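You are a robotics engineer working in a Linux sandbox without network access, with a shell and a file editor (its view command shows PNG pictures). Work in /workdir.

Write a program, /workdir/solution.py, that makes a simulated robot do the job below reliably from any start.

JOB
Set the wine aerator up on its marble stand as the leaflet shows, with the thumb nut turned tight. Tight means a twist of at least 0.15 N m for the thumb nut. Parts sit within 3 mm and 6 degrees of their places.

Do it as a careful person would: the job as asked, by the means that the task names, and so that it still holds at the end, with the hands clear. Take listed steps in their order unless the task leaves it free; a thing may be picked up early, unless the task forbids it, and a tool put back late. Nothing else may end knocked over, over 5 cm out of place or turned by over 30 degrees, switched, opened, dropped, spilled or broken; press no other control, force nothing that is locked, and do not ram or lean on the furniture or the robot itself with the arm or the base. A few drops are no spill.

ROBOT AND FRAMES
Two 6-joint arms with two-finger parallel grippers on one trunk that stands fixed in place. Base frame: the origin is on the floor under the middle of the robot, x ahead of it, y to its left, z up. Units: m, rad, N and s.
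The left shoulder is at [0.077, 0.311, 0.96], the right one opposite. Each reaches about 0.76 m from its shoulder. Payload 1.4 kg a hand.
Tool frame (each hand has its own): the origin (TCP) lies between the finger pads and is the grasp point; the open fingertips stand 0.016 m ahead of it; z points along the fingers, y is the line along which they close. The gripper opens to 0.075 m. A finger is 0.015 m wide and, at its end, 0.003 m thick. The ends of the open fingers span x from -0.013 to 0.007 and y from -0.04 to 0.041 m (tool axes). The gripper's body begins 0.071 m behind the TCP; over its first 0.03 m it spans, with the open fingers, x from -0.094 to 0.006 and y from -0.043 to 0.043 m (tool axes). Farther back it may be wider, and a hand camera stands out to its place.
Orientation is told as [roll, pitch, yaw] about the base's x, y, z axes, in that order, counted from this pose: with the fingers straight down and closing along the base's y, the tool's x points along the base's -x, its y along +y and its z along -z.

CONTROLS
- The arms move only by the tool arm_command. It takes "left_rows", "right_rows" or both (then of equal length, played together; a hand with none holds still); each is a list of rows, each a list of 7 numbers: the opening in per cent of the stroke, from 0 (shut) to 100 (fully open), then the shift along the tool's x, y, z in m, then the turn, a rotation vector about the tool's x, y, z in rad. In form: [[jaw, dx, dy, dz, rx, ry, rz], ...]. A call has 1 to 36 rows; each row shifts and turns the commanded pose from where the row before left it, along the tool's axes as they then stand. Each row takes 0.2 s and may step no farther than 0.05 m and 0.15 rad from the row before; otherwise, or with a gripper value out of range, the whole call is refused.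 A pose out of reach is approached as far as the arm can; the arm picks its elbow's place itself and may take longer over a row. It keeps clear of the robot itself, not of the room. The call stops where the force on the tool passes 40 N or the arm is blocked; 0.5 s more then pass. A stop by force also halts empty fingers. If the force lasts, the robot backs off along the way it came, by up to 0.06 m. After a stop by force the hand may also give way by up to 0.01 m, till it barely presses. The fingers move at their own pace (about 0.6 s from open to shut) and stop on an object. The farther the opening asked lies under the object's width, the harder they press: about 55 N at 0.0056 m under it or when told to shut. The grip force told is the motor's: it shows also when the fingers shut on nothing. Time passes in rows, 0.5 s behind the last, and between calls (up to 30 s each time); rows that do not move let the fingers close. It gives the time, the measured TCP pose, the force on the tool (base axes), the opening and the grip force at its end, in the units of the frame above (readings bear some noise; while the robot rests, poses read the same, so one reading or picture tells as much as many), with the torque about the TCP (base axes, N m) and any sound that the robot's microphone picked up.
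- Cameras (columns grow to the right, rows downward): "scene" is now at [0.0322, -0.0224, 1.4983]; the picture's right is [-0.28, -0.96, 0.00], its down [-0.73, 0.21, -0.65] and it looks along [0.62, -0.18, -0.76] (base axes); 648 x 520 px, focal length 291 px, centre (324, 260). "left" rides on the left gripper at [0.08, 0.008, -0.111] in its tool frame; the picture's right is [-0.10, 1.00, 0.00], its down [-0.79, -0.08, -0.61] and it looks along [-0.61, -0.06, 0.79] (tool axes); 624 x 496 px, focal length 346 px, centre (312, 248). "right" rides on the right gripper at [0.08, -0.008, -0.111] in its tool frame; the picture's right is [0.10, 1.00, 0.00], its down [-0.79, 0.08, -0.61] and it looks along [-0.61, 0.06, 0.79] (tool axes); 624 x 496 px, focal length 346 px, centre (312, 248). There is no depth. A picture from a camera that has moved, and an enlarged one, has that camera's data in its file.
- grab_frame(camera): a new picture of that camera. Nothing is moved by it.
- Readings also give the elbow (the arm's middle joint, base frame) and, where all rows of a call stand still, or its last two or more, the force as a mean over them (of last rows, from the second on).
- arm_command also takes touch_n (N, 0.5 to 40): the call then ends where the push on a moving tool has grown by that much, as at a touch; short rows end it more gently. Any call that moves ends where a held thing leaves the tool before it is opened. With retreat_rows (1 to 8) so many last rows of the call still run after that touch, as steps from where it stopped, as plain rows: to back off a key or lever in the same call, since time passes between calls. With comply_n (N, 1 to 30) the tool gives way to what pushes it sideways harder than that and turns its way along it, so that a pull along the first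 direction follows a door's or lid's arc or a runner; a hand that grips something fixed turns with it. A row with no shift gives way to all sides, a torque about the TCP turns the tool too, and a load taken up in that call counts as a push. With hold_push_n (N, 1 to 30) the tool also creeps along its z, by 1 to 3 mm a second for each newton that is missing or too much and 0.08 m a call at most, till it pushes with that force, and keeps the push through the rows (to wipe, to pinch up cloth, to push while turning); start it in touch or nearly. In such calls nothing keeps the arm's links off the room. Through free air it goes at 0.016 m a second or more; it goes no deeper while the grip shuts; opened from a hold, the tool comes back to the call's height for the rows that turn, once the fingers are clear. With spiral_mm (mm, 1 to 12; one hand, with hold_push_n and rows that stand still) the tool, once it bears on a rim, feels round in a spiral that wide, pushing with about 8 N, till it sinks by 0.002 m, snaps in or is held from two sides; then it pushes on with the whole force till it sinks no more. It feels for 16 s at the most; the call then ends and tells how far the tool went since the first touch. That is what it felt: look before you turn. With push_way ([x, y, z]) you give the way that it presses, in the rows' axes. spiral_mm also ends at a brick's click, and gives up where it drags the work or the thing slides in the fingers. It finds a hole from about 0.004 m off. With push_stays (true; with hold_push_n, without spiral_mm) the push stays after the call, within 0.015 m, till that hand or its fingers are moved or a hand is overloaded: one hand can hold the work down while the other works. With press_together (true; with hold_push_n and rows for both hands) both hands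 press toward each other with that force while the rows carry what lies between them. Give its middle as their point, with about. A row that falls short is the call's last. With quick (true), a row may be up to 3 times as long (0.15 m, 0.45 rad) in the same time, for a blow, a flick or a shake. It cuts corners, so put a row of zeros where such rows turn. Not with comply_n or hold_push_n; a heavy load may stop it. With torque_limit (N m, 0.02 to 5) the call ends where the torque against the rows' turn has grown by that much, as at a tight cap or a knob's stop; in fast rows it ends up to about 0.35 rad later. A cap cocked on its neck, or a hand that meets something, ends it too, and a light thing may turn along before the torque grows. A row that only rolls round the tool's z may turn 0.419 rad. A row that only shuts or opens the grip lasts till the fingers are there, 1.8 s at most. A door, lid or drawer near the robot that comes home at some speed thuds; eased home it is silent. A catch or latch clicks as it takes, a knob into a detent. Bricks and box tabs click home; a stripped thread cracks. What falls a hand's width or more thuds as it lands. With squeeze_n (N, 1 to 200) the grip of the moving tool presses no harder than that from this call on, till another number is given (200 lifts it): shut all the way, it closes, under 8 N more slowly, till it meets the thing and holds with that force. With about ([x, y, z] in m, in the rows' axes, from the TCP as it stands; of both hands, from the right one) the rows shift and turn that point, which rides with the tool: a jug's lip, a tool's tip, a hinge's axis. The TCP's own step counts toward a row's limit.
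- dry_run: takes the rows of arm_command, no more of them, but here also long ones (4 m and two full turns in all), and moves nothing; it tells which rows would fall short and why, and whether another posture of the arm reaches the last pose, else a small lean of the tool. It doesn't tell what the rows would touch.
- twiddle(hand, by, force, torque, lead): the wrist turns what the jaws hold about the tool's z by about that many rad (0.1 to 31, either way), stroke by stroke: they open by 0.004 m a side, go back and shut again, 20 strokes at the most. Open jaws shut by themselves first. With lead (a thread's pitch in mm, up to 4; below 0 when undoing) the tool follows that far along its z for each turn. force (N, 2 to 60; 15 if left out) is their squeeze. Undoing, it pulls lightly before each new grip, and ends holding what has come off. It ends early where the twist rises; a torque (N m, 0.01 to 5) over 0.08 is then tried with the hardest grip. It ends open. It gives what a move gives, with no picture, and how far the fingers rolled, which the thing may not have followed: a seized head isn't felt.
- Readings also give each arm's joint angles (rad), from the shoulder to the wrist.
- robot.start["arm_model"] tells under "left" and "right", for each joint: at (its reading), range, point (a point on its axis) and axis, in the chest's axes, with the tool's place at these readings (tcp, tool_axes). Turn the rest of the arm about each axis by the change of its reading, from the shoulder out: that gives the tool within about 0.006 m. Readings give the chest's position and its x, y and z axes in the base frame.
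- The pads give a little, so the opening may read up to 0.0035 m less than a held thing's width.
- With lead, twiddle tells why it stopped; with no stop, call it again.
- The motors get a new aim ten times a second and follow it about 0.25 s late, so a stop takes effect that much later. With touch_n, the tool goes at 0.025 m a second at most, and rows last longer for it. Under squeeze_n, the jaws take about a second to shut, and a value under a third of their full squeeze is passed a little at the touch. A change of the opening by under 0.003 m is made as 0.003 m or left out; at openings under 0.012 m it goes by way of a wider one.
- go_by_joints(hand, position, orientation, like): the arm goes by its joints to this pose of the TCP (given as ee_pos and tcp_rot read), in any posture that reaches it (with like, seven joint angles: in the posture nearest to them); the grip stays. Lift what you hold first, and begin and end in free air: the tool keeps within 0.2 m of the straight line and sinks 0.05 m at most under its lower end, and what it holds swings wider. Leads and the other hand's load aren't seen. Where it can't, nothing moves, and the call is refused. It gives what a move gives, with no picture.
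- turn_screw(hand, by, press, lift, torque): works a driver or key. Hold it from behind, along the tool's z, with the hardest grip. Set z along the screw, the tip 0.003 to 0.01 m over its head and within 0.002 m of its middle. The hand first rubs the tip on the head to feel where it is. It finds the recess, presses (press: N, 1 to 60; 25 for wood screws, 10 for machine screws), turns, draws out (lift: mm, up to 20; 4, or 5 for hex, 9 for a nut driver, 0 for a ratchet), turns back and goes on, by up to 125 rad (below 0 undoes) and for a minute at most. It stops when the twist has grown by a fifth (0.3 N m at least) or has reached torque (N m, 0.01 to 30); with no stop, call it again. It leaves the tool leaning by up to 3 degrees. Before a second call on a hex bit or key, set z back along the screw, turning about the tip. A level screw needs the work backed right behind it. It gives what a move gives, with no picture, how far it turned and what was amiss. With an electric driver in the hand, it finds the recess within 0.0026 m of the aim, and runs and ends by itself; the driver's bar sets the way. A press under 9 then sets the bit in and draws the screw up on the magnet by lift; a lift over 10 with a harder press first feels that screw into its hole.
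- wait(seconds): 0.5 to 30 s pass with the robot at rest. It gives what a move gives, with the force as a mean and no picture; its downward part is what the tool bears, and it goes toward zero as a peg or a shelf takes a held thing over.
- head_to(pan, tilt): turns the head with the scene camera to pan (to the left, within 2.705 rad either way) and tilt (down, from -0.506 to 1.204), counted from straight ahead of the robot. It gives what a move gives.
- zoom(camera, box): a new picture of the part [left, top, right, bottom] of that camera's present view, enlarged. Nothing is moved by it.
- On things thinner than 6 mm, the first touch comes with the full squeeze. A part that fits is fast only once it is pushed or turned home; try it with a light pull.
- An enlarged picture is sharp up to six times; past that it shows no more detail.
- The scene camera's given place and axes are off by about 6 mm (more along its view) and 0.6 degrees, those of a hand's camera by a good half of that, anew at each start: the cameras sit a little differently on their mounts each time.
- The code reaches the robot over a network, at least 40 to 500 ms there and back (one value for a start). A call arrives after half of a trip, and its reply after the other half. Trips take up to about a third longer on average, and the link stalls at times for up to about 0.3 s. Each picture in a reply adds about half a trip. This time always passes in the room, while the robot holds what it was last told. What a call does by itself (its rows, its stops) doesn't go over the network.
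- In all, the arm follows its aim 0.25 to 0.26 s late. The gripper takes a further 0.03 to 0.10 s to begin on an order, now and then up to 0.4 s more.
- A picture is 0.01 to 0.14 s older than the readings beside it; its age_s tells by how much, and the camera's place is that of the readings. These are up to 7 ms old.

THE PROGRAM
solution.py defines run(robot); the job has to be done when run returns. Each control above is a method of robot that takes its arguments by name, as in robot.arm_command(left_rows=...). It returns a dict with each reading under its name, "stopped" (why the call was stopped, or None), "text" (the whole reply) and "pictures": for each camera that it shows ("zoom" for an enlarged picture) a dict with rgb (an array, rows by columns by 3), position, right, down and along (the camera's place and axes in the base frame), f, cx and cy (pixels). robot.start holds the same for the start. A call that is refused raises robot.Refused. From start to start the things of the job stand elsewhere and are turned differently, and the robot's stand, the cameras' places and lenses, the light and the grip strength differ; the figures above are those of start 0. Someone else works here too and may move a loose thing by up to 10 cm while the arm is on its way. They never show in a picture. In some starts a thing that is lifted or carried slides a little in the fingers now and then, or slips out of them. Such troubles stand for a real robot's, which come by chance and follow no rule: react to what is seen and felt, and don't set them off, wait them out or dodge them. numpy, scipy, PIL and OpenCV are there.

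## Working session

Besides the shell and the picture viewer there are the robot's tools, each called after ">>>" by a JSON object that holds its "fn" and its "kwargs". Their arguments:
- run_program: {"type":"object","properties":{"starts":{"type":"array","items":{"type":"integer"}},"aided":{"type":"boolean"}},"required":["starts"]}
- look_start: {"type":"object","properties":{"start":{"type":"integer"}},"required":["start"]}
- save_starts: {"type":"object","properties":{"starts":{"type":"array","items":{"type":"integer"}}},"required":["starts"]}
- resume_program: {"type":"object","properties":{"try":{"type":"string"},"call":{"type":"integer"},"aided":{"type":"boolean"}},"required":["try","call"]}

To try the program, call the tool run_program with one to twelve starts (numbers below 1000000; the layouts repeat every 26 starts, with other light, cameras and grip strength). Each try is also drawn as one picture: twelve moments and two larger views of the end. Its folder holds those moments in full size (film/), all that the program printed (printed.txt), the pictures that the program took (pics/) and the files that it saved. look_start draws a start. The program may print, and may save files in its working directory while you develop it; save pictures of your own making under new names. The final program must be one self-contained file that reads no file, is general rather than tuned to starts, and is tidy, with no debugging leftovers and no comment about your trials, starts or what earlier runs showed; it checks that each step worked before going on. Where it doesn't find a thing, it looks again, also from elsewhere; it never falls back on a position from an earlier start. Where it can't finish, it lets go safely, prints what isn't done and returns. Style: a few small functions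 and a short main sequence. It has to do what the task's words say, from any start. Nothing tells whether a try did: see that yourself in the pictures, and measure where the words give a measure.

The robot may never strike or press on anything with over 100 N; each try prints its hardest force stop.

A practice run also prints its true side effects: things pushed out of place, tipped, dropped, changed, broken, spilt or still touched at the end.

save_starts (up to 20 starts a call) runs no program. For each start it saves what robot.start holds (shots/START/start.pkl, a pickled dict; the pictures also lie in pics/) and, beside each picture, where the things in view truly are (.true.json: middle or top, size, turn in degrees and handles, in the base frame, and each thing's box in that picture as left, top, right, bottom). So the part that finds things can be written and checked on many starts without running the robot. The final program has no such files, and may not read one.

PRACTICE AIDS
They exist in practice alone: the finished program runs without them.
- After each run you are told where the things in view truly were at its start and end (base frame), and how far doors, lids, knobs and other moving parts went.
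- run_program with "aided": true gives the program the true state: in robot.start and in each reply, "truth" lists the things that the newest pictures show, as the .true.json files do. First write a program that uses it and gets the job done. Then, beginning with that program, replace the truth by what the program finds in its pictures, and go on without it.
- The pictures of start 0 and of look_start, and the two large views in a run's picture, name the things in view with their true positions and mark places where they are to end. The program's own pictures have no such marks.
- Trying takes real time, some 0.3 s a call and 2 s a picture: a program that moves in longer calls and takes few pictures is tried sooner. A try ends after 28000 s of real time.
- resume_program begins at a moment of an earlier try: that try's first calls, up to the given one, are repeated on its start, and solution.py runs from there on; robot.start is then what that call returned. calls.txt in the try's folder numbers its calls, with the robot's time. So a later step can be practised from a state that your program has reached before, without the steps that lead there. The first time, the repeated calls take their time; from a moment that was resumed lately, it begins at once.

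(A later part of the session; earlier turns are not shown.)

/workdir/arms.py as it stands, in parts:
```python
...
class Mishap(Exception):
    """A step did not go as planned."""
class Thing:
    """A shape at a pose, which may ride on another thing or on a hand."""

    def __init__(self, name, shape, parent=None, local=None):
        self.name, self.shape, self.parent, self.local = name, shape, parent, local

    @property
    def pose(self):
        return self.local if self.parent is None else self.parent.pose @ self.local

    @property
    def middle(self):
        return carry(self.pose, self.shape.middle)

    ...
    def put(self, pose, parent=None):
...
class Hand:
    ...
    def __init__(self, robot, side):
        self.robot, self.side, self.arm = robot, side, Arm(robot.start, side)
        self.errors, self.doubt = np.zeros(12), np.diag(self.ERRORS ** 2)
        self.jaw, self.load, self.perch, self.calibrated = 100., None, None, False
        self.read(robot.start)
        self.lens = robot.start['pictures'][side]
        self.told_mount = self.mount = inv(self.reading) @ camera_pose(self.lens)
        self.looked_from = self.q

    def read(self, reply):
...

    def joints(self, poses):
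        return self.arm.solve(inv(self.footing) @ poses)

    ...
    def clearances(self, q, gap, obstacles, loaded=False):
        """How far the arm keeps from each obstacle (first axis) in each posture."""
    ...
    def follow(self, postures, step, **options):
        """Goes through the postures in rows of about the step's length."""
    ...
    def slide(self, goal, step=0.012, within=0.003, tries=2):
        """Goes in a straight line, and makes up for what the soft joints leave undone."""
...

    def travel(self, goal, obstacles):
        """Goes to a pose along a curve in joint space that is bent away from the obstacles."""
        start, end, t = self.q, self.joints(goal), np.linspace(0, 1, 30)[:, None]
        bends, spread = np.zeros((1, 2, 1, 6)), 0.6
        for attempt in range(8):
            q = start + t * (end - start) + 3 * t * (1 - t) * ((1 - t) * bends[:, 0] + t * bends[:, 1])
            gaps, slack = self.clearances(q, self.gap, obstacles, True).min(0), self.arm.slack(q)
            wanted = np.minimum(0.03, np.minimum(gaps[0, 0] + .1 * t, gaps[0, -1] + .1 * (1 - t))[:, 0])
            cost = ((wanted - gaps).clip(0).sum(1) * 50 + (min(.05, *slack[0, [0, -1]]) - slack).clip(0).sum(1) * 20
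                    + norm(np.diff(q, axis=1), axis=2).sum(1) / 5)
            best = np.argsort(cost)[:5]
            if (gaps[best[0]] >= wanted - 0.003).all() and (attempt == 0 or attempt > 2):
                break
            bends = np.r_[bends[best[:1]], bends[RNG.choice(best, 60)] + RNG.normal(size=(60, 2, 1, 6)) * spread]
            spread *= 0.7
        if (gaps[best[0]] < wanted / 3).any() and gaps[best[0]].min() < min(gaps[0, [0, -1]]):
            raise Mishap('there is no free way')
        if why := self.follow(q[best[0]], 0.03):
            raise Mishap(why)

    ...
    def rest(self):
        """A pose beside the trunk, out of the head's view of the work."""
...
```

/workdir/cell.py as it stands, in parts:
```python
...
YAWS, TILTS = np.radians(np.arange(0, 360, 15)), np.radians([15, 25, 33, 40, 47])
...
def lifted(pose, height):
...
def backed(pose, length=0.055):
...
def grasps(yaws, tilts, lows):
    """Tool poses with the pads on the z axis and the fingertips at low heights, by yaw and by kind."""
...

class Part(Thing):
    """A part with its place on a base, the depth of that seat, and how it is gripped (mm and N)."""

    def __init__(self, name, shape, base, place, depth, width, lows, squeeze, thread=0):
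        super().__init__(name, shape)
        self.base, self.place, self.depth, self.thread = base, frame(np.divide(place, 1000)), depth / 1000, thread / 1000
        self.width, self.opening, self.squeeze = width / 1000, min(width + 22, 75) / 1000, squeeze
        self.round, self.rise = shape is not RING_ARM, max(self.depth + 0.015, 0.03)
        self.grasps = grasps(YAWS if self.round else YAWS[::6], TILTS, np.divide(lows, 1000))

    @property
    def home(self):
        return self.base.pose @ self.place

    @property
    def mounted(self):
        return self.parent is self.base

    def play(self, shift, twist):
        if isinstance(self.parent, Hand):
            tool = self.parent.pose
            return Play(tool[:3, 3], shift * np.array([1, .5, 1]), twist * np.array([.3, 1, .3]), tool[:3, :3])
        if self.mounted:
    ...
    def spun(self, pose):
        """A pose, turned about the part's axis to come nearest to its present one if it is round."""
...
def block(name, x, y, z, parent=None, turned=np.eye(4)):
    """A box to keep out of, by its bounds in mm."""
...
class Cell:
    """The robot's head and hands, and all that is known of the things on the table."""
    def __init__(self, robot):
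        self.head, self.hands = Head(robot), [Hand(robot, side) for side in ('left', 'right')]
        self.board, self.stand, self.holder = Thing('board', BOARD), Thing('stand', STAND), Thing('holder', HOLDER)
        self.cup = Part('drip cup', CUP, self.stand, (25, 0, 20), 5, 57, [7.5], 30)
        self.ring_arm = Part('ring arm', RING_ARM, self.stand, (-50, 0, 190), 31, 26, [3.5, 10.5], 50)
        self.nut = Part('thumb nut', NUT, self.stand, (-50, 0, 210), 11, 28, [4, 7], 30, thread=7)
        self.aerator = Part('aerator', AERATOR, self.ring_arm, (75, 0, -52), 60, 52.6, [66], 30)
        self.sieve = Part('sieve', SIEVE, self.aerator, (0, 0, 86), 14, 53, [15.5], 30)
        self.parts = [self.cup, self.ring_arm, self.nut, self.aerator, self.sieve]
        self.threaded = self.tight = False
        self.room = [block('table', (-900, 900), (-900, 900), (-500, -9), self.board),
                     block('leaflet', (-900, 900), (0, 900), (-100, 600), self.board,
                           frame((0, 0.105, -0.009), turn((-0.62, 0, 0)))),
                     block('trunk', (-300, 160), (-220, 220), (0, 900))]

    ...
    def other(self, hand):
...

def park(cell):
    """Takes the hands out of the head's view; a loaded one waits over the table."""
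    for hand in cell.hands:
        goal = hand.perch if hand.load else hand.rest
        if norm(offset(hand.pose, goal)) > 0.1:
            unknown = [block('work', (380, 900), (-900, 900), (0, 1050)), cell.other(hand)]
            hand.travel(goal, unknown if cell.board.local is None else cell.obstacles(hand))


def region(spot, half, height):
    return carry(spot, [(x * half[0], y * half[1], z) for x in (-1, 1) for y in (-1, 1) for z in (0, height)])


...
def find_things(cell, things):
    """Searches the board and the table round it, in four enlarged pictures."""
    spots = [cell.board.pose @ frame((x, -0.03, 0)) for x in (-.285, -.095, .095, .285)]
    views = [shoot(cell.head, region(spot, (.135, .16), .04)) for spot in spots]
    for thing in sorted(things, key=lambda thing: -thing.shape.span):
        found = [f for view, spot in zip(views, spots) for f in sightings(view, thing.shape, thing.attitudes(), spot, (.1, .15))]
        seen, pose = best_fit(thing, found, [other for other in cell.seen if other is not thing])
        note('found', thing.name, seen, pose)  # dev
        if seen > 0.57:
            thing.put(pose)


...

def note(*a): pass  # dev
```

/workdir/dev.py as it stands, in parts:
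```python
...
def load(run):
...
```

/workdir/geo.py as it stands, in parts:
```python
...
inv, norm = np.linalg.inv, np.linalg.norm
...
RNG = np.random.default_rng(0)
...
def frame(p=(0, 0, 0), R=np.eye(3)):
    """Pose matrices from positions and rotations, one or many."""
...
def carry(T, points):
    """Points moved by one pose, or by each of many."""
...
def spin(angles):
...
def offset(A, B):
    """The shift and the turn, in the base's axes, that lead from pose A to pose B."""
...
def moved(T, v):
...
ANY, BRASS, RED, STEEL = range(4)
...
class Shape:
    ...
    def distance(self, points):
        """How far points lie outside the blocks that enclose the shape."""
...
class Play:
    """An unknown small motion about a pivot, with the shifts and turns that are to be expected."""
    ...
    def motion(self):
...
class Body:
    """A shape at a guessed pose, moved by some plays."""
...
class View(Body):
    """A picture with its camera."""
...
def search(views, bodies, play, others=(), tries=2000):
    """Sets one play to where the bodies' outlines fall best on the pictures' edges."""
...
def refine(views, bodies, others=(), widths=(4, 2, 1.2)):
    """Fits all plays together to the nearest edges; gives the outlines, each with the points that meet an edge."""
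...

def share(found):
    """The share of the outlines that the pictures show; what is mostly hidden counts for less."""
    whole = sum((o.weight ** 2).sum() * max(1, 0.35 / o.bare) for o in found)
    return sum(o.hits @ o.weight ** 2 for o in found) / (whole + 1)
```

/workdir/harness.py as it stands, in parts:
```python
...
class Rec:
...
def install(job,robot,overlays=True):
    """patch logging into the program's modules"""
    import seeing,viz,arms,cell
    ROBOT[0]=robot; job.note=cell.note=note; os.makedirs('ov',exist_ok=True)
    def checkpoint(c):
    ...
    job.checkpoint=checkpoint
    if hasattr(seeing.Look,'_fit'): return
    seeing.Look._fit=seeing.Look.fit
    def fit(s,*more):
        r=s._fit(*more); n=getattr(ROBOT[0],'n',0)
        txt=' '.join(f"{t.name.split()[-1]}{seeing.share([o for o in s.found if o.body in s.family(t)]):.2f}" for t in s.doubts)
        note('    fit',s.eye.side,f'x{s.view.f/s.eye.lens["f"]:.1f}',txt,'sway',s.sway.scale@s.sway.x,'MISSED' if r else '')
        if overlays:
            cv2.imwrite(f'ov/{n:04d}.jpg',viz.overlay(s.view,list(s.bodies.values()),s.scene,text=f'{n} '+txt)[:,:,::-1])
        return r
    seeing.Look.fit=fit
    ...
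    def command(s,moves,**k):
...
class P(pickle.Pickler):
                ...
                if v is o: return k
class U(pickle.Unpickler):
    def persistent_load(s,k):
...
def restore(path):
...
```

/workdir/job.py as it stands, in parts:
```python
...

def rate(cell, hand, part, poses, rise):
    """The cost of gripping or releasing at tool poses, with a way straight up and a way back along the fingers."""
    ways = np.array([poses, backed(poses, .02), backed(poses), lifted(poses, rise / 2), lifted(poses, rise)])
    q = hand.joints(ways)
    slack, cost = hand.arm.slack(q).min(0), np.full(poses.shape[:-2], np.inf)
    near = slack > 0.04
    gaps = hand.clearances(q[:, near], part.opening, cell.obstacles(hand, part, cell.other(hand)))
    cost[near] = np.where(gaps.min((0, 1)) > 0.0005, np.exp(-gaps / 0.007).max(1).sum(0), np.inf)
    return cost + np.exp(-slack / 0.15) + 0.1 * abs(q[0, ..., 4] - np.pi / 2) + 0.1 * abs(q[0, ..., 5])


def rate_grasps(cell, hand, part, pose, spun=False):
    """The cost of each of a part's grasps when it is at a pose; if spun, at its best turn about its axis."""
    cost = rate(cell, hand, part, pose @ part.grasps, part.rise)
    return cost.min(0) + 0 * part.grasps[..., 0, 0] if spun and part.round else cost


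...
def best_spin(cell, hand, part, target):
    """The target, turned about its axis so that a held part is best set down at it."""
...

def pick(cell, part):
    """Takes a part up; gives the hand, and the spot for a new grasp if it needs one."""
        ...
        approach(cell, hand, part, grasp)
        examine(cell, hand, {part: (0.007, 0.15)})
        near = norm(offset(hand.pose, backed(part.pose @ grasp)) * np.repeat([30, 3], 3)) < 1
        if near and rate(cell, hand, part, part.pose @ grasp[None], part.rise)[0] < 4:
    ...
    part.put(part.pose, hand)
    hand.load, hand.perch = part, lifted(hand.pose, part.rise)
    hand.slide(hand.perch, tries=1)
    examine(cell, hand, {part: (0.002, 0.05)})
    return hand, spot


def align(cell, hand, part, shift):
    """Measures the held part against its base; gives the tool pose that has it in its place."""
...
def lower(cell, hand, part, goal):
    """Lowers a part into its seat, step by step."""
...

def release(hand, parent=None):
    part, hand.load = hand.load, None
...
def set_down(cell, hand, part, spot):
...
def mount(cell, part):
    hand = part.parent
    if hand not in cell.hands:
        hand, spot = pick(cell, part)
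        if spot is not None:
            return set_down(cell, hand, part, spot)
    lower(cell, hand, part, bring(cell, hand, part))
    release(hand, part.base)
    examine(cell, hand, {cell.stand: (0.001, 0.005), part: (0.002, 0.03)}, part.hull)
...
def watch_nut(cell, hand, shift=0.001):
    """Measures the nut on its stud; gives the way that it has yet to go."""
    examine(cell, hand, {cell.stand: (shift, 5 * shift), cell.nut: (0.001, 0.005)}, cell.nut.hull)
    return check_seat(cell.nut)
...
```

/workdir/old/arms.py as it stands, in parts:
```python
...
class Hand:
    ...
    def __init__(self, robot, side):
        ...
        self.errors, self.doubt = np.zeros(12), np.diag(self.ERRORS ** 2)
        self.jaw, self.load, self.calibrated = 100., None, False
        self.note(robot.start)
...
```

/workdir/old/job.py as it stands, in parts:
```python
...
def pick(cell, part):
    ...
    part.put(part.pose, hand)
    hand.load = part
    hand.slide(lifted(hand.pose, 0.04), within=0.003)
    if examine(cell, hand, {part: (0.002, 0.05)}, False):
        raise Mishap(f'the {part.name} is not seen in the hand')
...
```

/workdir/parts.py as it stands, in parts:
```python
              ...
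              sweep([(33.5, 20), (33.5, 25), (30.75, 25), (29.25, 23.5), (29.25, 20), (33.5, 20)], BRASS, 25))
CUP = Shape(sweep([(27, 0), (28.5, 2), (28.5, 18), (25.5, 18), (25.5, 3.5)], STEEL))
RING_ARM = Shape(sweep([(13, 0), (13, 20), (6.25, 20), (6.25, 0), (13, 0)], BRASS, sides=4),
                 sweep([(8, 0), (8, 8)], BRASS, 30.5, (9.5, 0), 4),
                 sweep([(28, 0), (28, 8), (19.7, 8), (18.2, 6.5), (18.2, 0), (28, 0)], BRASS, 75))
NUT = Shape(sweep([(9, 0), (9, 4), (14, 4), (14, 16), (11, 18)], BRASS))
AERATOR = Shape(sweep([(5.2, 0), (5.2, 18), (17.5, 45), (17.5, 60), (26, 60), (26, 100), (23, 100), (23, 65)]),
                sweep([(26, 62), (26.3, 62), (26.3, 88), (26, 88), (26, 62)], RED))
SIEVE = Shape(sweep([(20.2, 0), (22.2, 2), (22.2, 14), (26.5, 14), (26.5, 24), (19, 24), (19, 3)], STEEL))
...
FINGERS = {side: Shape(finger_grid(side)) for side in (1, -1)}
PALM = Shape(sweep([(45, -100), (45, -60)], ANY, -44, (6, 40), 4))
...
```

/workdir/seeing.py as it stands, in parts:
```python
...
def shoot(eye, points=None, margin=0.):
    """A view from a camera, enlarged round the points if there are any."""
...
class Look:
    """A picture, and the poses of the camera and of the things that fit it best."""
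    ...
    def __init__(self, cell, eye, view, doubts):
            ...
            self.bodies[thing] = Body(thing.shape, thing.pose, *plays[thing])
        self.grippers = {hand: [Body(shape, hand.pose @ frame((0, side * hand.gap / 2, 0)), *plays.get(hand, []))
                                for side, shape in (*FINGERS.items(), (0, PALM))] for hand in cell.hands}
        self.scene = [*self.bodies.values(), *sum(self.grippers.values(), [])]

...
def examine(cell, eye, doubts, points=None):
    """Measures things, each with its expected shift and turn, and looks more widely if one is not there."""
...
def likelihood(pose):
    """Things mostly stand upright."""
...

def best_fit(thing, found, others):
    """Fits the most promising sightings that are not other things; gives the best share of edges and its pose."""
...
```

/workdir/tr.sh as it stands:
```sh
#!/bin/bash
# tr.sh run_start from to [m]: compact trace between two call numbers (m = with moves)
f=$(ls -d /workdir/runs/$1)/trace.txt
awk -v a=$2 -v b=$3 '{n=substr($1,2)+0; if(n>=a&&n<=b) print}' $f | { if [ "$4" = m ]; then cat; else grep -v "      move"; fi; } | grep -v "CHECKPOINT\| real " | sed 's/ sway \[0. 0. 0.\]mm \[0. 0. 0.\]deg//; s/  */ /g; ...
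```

View /workdir/tmp/m.png

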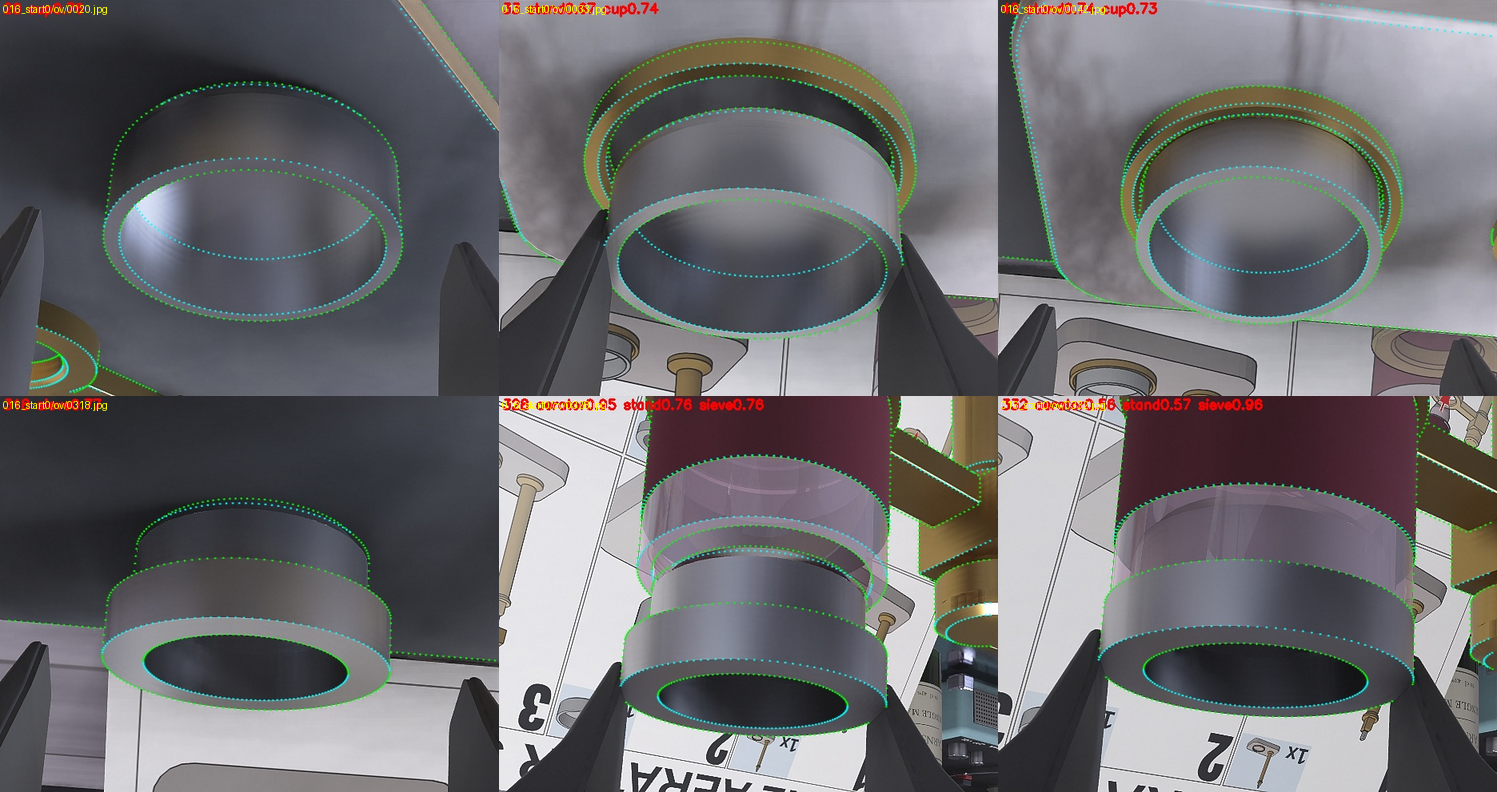

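```bash
cd /workdir && python3 - <<'EOF'
def sub(f,*pairs):
    s=open(f).read()
    for a,b in pairs:
        assert s.count(a)==1,(f,a,s.count(a))
        s=s.replace(a,b)
    open(f,'w').write(s)
def cut(f,a,b,new):
    s=open(f).read(); i=s.index(a); j=s.index(b,i) if b else len(s)
    open(f,'w').write(s[:i]+new+s[j:])
open('ed.py','w').write('''def sub(f,*pairs):
    s=open(f).read()
    for a,b in pairs:
        assert s.count(a)==1,(f,a,s.count(a))
        s=s.replace(a,b)
    open(f,'w').write(s)
def cut(f,a,b,new):
    s=open(f).read(); i=s.index(a); j=s.index(b,i) if b else len(s)
    open(f,'w').write(s[:i]+new+s[j:])
''')
sub('parts.py',("(25.5, 18), (25.5, 3.5)], STEEL))","(25.5, 18), (25.5, 10), (24.5, 7.4), (22.5, 5.2), (20, 4)], STEEL))"))
cut('geo.py','def share(',None,'''def share(found):
    """The share of the outlines that the pictures show."""
    return sum(o.hits @ o.weight ** 2 for o in found) / (5 + sum(o.weight @ o.weight for o in found))
''')
sub('arms.py',('''    def joints(self, poses):''','''    @property
    def gripper(self):
        return [Thing('gripper', shape, self, frame((0, side * self.gap / 2, 0))) for side, shape in (*FINGERS.items(), (0, PALM))]

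    def joints(self, poses):'''),
('''    def travel(self''','''    def wiggle(self, shift):
        """Shifts the tool in small level circles, which lets a caught part slip into its seat."""
        t = np.linspace(0, 1, 40)[:, None]
        circles = 0.002 * (6 * np.minimum(t, 1 - t)).clip(0, 1) * spin(5 * np.pi * t[:, 0])[:, :3, 0]
        if why := self.follow(self.joints(frame(circles + t * shift) @ self.pose), 0.002):
            raise Mishap(why)

    def travel(self'''))
sub('seeing.py',('''        self.grippers = {hand: [Body(shape, hand.pose @ frame((0, side * hand.gap / 2, 0)), *plays.get(hand, []))
                                for side, shape in (*FINGERS.items(), (0, PALM))] for hand in cell.hands}
''','''        self.grippers = {hand: [Body(piece.shape, piece.pose, *plays.get(hand, [])) for piece in hand.gripper]
                         for hand in cell.hands}
'''))
cut('seeing.py','def best_fit(',None,'''def best_fit(thing, found, others, count=5):
    """Fits the most promising sightings; gives the best share of edges, less if mostly hidden, and its pose."""
    tried, best = [], (0, None)
    for _, view, pose in sorted(found, key=lambda item: -item[0]):
        if any(norm(offset(pose, old) * np.repeat([100, 4], 3)) < 1 for old in tried):
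            continue
        tried.append(pose)
        play = Play(carry(pose, thing.shape.middle), (.003, .003, .002 * thing.ROCKS), (.15 * thing.ROCKS, .15 * thing.ROCKS, .06))
        body = Body(thing.shape, pose, play)
        search([view], [body], play, others, 1000)
        if outline := refine([view], [body], others):
            seen = share(outline) * min(1, outline[0].bare / 0.35) * likelihood(body.pose)
            best = max(best, (seen, body.pose), key=lambda item: item[0])
        if len(tried) == count or best[0] > 0.85:
            break
    return best


def study(cell, hand, part):
    """Finds how a part lies that may lean far or have slid in the fingers, by fitting it from many sides."""
    view, play, found = shoot(hand, part.hull, 0.02), part.play(0.004, 0.35), []
    for play.x in (np.zeros(6), *RNG.normal(size=(40, 6))):
        found.append((0, view, part.spun(play.motion() @ part.pose)))
    seen, pose = best_fit(part, found, [*(thing for thing in cell.seen if thing is not part), *hand.gripper], 20)
    note('study', part.name, seen, pose)  # dev
    if seen < 0.55:
        raise Mishap(f'the {part.name} is not where it was')
    part.put(pose, part.parent)


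def note(*a): pass  # dev
''')
sub('arms.py',('''a pose, which may ride on another thing or on a hand."""

''','''a pose, which may ride on another thing or on a hand."""

    ROCKS = False

'''))
cut('cell.py','class Part(','    @property\n    def home','''class Part(Thing):
    """A part with its place on a base, the heights at which it halts over and in its seat, and its grips (mm and N)."""

    ROCKS = True

    def __init__(self, name, shape, base, place, over, inside, width, lows, squeeze=30):
        super().__init__(name, shape)
        self.base, self.place = base, frame(np.divide(place, 1000))
        self.over, self.inside = np.divide(over, 1000), np.divide(inside, 1000)
        self.width, self.opening, self.squeeze = width / 1000, min(width + 22, 75) / 1000, squeeze
        self.round, self.rise, self.thread = shape is not RING_ARM, max(self.over[0] + 0.011, 0.03), self.inside[-1]
        self.grasps = grasps(YAWS if self.round else YAWS[::6], TILTS, np.divide(lows, 1000))

''')
cut('cell.py',"        self.cup = Part(","        self.parts =",'''        self.cup = Part('drip cup', CUP, self.stand, (25, 0, 20), [9], [0], 57, [7.5])
        self.ring_arm = Part('ring arm', RING_ARM, self.stand, (-50, 0, 190), [35, 23], [13, 0], 26, [3.5, 10.5], 50)
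        self.nut = Part('thumb nut', NUT, self.stand, (-50, 0, 210), [15], [7], 28, [4, 7])
        self.aerator = Part('aerator', AERATOR, self.ring_arm, (75, 0, -52), [64, 24], [11, 0], 52.6, [66])
        self.sieve = Part('sieve', SIEVE, self.aerator, (0, 0, 86), [18], [8, 0], 53, [15.5])
''')
cut('cell.py','def park(','def region(','''def waiting_pose(cell, hand):
    """Where a hand is out of the head's view of the work: beside the trunk, or with a load over the board's end."""
    if not hand.load:
        return hand.rest
    ends = cell.board.pose @ frame([(x, 0, 0.12) for x in (-0.27, 0.27)])
    poses = ends[np.argmin(norm(ends[:, :3, 3] - hand.rest[:3, 3], axis=1))] @ spin(YAWS) @ inv(hand.load.local)
    q = hand.joints(poses)
    room = hand.clearances(q, hand.gap, cell.obstacles(hand), True).min(0).clip(None, 0.03)
    return poses[np.argmax(100 * room + 10 * hand.arm.slack(q).clip(None, 0.3) - abs(q[:, 4] - np.pi / 2))]


def park(cell):
    for hand in cell.hands:
        if norm(offset(hand.pose, goal := waiting_pose(cell, hand))) > 0.1:
            unknown = [block('work', (380, 900), (-900, 900), (0, 1050)), cell.other(hand)]
            hand.travel(goal, unknown if cell.board.local is None else cell.obstacles(hand))


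''')
sub('cell.py',('''        seen, pose = best_fit(thing, found, [other for other in cell.seen if other is not thing])
''','''        others = [other for other in cell.seen if other is not thing]
        middles = carry(np.array([pose for *_, pose in found]), thing.shape.middle)
        free = np.min([other.distance(middles) for other in others if other is not cell.board], 0) > 0.002
        seen, pose = best_fit(thing, [f for f, fine in zip(found, free) if fine], others)
'''),("\n\ndef note(*a): pass  # dev\n",""))
sub('arms.py',("self.jaw, self.load, self.perch, self.calibrated = 100., None, None, False","self.jaw, self.load, self.calibrated = 100., None, False"))
cut('job.py','def rate(','def rate_grasps','''def rate(cell, hand, part, poses, rise):
    """The cost of gripping or releasing at tool poses, with a way up, a way back along the fingers and a free view."""
    ways = np.array([poses, backed(poses, .02), backed(poses), lifted(poses, rise / 2), lifted(poses, rise)])
    q, obstacles = hand.joints(ways), cell.obstacles(hand, part, cell.other(hand))
    slack, cost = hand.arm.slack(q).min(0), np.full(poses.shape[:-2], np.inf)
    near = slack > 0.04
    gaps = hand.clearances(q[:, near], part.opening, obstacles)
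    sight = carry(poses[near], np.outer([.3, .45, .6, .75], hand.mount[:3, 3]))
    blind = sum(np.exp(-thing.distance(sight).min(1) / 0.015) for thing in obstacles if thing.ROCKS or thing is cell.holder)
    cost[near] = np.where(gaps.min((0, 1)) > 0.0005, np.exp(-gaps / 0.007).max(1).sum(0) + 0.5 * blind, np.inf)
    return cost + np.exp(-slack / 0.15) + 0.1 * abs(q[0, ..., 4] - np.pi / 2) + 0.1 * abs(q[0, ..., 5])


''')
sub('job.py',('''def pick(cell, part):''','''def measure(cell, hand, part, shift, twist):
    """Measures a loose or held part with a hand's camera, and with more care if it leans or has moved."""
    with suppress(Mishap):
        examine(cell, hand, {part: (shift, twist)})
        if part is hand.load or likelihood(part.pose) > 0.96:
            return
    study(cell, hand, part)
    examine(cell, hand, {part: (0.002, 0.03)})


def pick(cell, part):'''),
("        examine(cell, hand, {part: (0.007, 0.15)})\n","        measure(cell, hand, part, 0.007, 0.15)\n"),
('''    hand.load, hand.perch = part, lifted(hand.pose, part.rise)
    hand.slide(hand.perch, tries=1)
    examine(cell, hand, {part: (0.002, 0.05)})
''','''    hand.load = part
    hand.slide(lifted(hand.pose, part.rise), tries=1)
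'''),
('''    if hand not in cell.hands:
        hand, spot = pick(cell, part)
        if spot is not None:
            return set_down(cell, hand, part, spot)
    lower(cell, hand, part, bring(cell, hand, part))
''','''    hand, spot = (hand, None) if hand in cell.hands else pick(cell, part)
    measure(cell, hand, part, 0.002, 0.05)
    if spot is not None:
        return set_down(cell, hand, part, spot)
    insert(cell, hand, part, bring(cell, hand, part))
'''),
("    hand = part.parent\n    hand, spot = (hand, None) if hand in cell.hands else","    hand, spot = (part.parent, None) if part.parent in cell.hands else"),
("{cell.stand: (shift, 5 * shift), cell.nut: (0.001, 0.005)}, cell.nut.hull)","{cell.stand: (shift, 5 * shift), cell.ring_arm: (0.0002, 0.01), cell.nut: (0.001, 0.005)},\n            cell.nut.hull)"))
cut('job.py','def align(','def release(','''def align(cell, hand, part, shift=0.001):
    """Measures the held part against its base; gives the tool pose that has it in its place."""
    doubts = {part.base: (0.0007, 0.01), cell.stand: (shift, 5 * shift), part: (0.001, 0.03)}
    examine(cell, hand, doubts, np.r_[part.hull, carry(part.home, part.shape.hull)])
    goal = part.spun(part.home) @ inv(part.local)
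    note('  left', offset(part.pose, goal @ part.local))  # dev
    return goal


def bring(cell, hand, part):
    """Brings a held part to just over the mouth of its seat; gives the tool pose that has it in its place."""
    hand.travel(lifted(best_spin(cell, hand, part, part.home), part.rise + 0.01) @ inv(part.local), cell.obstacles(hand))
    goal = align(cell, hand, part, 0.003)
    for height in part.over:
        for _ in range(3):
            hand.slide(lifted(goal, height), 0.006, 0, 1)
            goal = align(cell, hand, part)
            left = offset(part.pose, lifted(goal, height) @ part.local)
            if norm(left * [1, 1, .3, .04, .04, .04]) < (0.0012 if height == part.over[-1] else 0.002):
                break
    return goal


def insert(cell, hand, part, goal):
    """Lowers a part into its seat step by step, and wiggles it where it catches."""
    for height in part.inside:
        hand.slide(lifted(goal, height), 0.004, 0, 1)
        for attempt in range(4):
            goal = align(cell, hand, part)
            left = offset(part.pose, lifted(goal, height) @ part.local)[:3]
            if left[2] > -0.0015 - 0.0005 * attempt:
                break
            if attempt == 3:
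                raise Mishap(f'the {part.name} does not go in')
            hand.wiggle(left.clip(-0.0015, 0.0015))


''')
sub('harness.py',("job.note=cell.note=note","job.note=cell.note=seeing.note=note"),
("    seeing.Look._fit=seeing.Look.fit\n","""    seeing.Look._fit=seeing.Look.fit
    init=seeing.Look.__init__
    def snap(s,c,eye,view,doubts):
        with open(f'ov/{getattr(ROBOT[0],"n",0):04d}.pkl','wb') as f:
            Small(f).dump((c,eye,doubts,view.f,view.centre,view.guess,cv2.imencode('.jpg',view.rgb,[1,97])[1].tobytes()))
        init(s,c,eye,view,doubts)
    seeing.Look.__init__=snap
"""),
("class U(pickle","""class Small(P):
    def persistent_id(s,o):
        if isinstance(o,np.ndarray) and o.size>600: return 'robot'
        return P.persistent_id(s,o)
def load_look(path):
    import geo
    c,eye,doubts,f,centre,guess,jpg=U(open(path,'rb')).load()
    return c,eye,geo.View(dict(rgb=cv2.imdecode(np.frombuffer(jpg,np.uint8),1),f=f,cx=centre[0]+.5,cy=centre[1]+.5),guess),doubts
class U(pickle"""))
EOF
cat > upg.py <<'EOF'
def upgrade(cell,robot):
    """dev: copy the state of an old checkpoint into a fresh Cell"""
    import job
    for old,new in zip(cell.parts,fresh(cell,robot).parts):
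        for k,v in vars(new).items():
            if k not in('parent','local','base'): setattr(old,k,v)
    for h in cell.hands: h.read(robot.start)
    return cell
def fresh(cell,robot):
    import job,pickle
    class R: start=pickle.load(open('/workdir/shots/0/start.pkl','rb'))
    return job.Cell(R)
EOF
cat > solution.py <<'EOF'
import sys; sys.path.insert(0,'/workdir')
import job, harness, traceback, upg
from job import *
from harness import note
def run(robot):
    robot=harness.Rec(robot); harness.install(job,robot)
    try:
        cell=upg.upgrade(harness.restore('/workdir/runs/016_start4/ck_78.pkl')[0],robot)
        part=cell.ring_arm; hand=part.parent
        for k in range(12):
            note('TRIAL',k)
            try:
                goal=bring(cell,hand,part)
                insert(cell,hand,part,frame(np.r_[RNG.normal(size=2)*0.0006*(k>=6),0])@goal); note('RESULT in')
            except Mishap as e: note('RESULT',e)
            off=offset(part.home,part.pose); hand.slide(lifted(hand.pose,0.05-off[2]),0.006)
    except Exception: harness.note(traceback.format_exc()); print(traceback.format_exc()[-300:])
EOF
OPENBLAS_NUM_THREADS=1 python3 t3.py 2 2>&1 | cut -c1-150
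```

```text
start 2
    found stand 0.8165 p[476.7 -28.6 770. ] yaw-44.9 tilt0.0
    found board 0.7163 p[441.4 -50.8 770. ] yaw-44.5 tilt0.0
    found ring arm 0.867 p[309.7 165.  769.2] yaw46.4 tilt1.4
    found aerator 0.8075 p[385.9 -80.2 769.2] yaw-44.9 tilt1.1
    found holder 0.9397 p[ 507. -179.  770.] yaw-45.7 tilt0.0
    found drip cup 0.713 p[368.1  91.8 770.1] yaw-45.2 tilt10.1
    found sieve 0.8537 p[ 614.8 -218.2  769.8] yaw-44.8 tilt0.7
    found thumb nut 0.6334 p[260.4  58.1 770. ] yaw-44.7 tilt5.1
 t 12.14560079574585 holder [ 0.1361 -0.0451  0.    ]
    plan drip cup right 1.637 (2,0) False
    plan ring arm left 0.9429 (0,3) False
    plan thumb nut right 0.8125 (8,5) False
    strokes [27, 25]
    plan aerator right 0.6019 (5,4) False
    plan sieve right 0.5012 (4,3) False
 t 12.405932188034058
```

>>> {"fn": "resume_program", "kwargs": {"try": "runs/016_start4", "call": 78, "aided": true}}

```text
start 4: the program ran to its end; ended at 405 s after 192 calls; force stops 0; side effects: ring arm is still touched; picture: runs/017_start4/film.png
truly, at the start (base frame, m): marble aerator stand middle [0.54, -0.033, 0.88], turned -45.0 degrees; drip cup middle [0.383, 0.019, 0.778], turned 165.0 degrees; ring arm middle [0.423, 0.098, 0.779], turned -45.0 degrees; wine aerator middle [0.581, -0.266, 0.819], turned 30.0 degrees; sediment sieve middle [0.483, -0.167, 0.781], turned -60.0 degrees; thumb nut middle [0.404, -0.08, 0.778], turned -110.0 degrees; record brush middle [0.452, 0.311, 0.771], turned -53.0 degrees; black work board middle [0.508, -0.058, 0.796], turned -45.0 degrees; coaster middle [0.353, 0.41, 0.763], turned -35.0 degrees; aerator leaflet middle [0.663, 0.083, 0.893], turned -45.0 degrees
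truly, at the end (base frame, m): marble aerator stand middle [0.542, -0.031, 0.88], turned -46.0 degrees; drip cup middle [0.56, -0.048, 0.798], turned -152.0 degrees; ring arm middle [0.541, -0.027, 1.02], turned -46.0 degrees; wine aerator middle [0.582, -0.265, 0.819], turned 30.0 degrees; sediment sieve middle [0.484, -0.167, 0.781], turned -60.0 degrees; thumb nut middle [0.405, -0.08, 0.778], turned -110.0 degrees; aerator leaflet middle [0.663, 0.083, 0.893], turned -45.0 degrees; coaster middle [0.269, 0.495, 0.763], turned -45.0 degrees; black work board middle [0.509, -0.057, 0.796], turned -45.0 degrees; coaster middle [0.353, 0.41, 0.763], turned -35.0 degrees; screw cap middle [0.763, 0.16, 1.127], turned 135.0 degrees; screw cap middle [0.769, 0.167, 0.975], turned 135.0 degrees; power and volume knob middle [0.466, 0.588, 0.892], turned to -0.0 degrees (shut 0.0, open 240.0); bottle stopper middle [0.527, 0.506, 1.073], turned -35.0 degrees; speed knob middle [0.442, 0.621, 0.892], turned to 60.0 degrees (shut 0.0, open 60.0); foil capsule middle [0.839, 0.129, 1.051], turned 135.0 degrees
truly, parts that move: pickup head turns from -9 (shut) to 2 (open) degrees: -4.1 at the start, -4.1 to -4.1 on the way, -4.1 at the end; middle table drawer slides from 0 (shut) to 330 (open) mm: 0 at the start, 0 to 0 on the way, 0 at the end; power and volume knob turns from 0 (shut) to 240 (open) degrees: -0 at the start, -0 to -0 on the way, -0 at the end; speed knob turns from 0 (shut) to 60 (open) degrees: 60 at the start, 60 to 60 on the way, 60 at the end
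```

```bash
cd /workdir && ./tr.sh 017_start4 0 999 | grep "left \[\|RESULT\|marble\|MISSED" | sed 's/\[[0-9]*\] //; s/left //; s/mm.*//; s/TRUE marble.*tilt/STAND/' | tr '\n' ' ' | sed 's/RESULT/\n=>/g'
```

```text
[4.3 4.4 -54.6] [0.4 -0.1 -34.3] [0.8 -0.5 -20.6] [0.5 -0.7 -21.9] [0.5 -0.3 -16.7] [0.5 -0.2 -16.5] [0.4 -0.3 -16.3] [0.3 -0.2 -16.1] 
=> the ring arm does not go in [-1.8 2.9 -54.] [-0.5 -0.5 -31.5] [1. 0.4 -22.8] [0.1 -0. -16.6] [0.6 0.6 -13.] [0.3 0.3 -0.2] 
=> in [-0.9 -1.6 -57.5] [3.3 1.2 -28.8] [-0.2 -0.7 -36.2] [1.3 0.6 -23.8] [-0.8 -0.8 -26.1] [-0.4 -0.6 -24.1] [0.7 0.5 -12.6] [0.1 0.2 -0.1] 
=> in [2.2 1.5 -49.] [-1.8 -0.4 -35.8] [-0.2 0.6 -24.2] [0.4 0.7 -13.3] [0.2 0.4 -2.4] [0.3 0.3 -0.1] 
=> in [-0.7 -2.3 -53.9] [2.7 1.8 -32.1] [-0.2 1. -36.4] [-1.7 0.1 -25.5] [-1.4 0.3 -24.2] [-0.7 0.6 -23.6] [0.7 0.5 -13.2] [0.5 0.4 -0.7] 
=> in [3. -1.7 -56.5] [1.3 -1.3 -33.1] [0.1 1.3 -21.] [-0.9 0.7 -21.8] [-1.3 0.5 -22.6] [0.3 0.7 -15.7] [0.5 0.8 -13.7] [0.5 0.3 -1.4] 
=> in [2.9 -1.9 -55.8] [-0. 0.4 -31.4] [0.1 0.8 -22.] [-0.9 -0. -17.5] [-0.2 0.4 -16.1] [0.8 0.9 -12.3] [0.4 0.4 -1.6] [0.4 0.3 -0.2] 
=> in [-2.8 -2. -59.9] [3.5 1.1 -28.2] [1. -0.9 -34.4] [1. -0.2 -23.9] [-0.8 -1.3 -18.6] [-0.7 -1.1 -18.5] [-1. 0.6 -17.5] [-1. 0.5 -17.3] 
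=> the ring arm does not go in [-1. 1.8 -53.9] [2.5 -0.2 -31.1] [1.2 -1.2 -34.2] [-0.3 -1.4 -26.6] [0.1 0.2 -22.4] [-0. 0.3 -16.1] [0.5 1. -10.3] [0.2 0.6 -1.6] [0.1 0.1 -0.1] 
=> in [-1.7 2.7 -55.9] [2.4 -1.1 -32.6] [0.6 -2.2 -34.6] [-0.6 -0.4 -34.8] [0.8 0.7 -22.7] [0.2 0.3 -16.2] [0.7 1.1 -12.2] [0. 0.5 -0.8] 
=> in [-1. 0.7 -52.4] [1.7 0.7 -35.2] [1. -0.2 -23.8] [0.4 -0.3 -16.5] [0.7 0.8 -15.] [0.1 0.4 -0.1] 
=> in [-0. 2.5 -56.2] [1.4 0.1 -33.4] [0.8 -1.6 -19.8] [-0.1 -0.3 -22.8] [-0. -0.3 -16.9] [1. 1.3 -13.2] [-0. 0.4 -1.2] 
=> in 
```

```bash
cd /workdir && ls -la && wc -l geo.py parts.py arms.py seeing.py cell.py job.py harness.py stub.py
```

```text
total 180
drwxr-xr-x  9 agent agent  4096 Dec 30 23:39 .
drwxr-xr-x 22 root  root   4096 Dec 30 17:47 ..
drwxr-xr-x  2 agent agent  4096 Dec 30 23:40 __pycache__
-rw-r--r--  1 agent agent 12417 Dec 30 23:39 arms.py
-rw-r--r--  1 agent agent 10300 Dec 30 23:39 cell.py
-rw-r--r--  1 agent agent  4067 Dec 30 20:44 dev.py
-rw-r--r--  1 agent agent   285 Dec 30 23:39 ed.py
-rw-r--r--  1 agent agent  1805 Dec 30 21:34 emu.py
-rw-r--r--  1 agent agent 15715 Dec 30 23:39 geo.py
-rw-r--r--  1 agent agent  5306 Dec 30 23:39 harness.py
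-rw-r--r--  1 agent agent 12348 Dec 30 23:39 job.py
-rw-r--r--  1 agent agent  1738 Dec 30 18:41 kin.py
-rwxr-xr-x  1 agent agent   289 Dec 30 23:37 mis.sh
-rw-r--r--  1 agent agent   750 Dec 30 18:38 mont.py
drwxr-xr-x  2 agent agent  4096 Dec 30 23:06 old
-rw-r--r--  1 agent agent  2543 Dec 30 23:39 parts.py
drwxr-xr-x  2 agent agent  4096 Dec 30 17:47 pics
-rw-r--r--  1 agent agent   738 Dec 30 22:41 plot.py
drwxr-xr-x 32 agent agent  4096 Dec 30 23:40 runs
-rw-r--r--  1 agent agent  6739 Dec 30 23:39 seeing.py
drwxr-xr-x 15 agent agent  4096 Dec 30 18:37 shots
-rw-r--r--  1 agent agent   804 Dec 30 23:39 solution.py
drwxr-xr-x  3 agent agent  4096 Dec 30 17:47 start0
-rw-r--r--  1 agent agent   267 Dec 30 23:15 stub.py
-rw-r--r--  1 agent agent   810 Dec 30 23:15 t3.py
-rw-r--r--  1 agent agent  1052 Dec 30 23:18 t4.py
-rw-r--r--  1 agent agent   903 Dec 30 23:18 t5.py
drwxr-xr-x  2 agent agent  4096 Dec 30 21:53 tmp
-rwxr-xr-x  1 agent agent   411 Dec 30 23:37 tr.sh
-rw-r--r--  1 agent agent   475 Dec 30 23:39 upg.py
-rw-r--r--  1 agent agent   451 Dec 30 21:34 viz.py
  328 geo.py
   39 parts.py
  261 arms.py
  142 seeing.py
  220 cell.py
  269 job.py
  106 harness.py
    6 stub.py
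 1371 total
```

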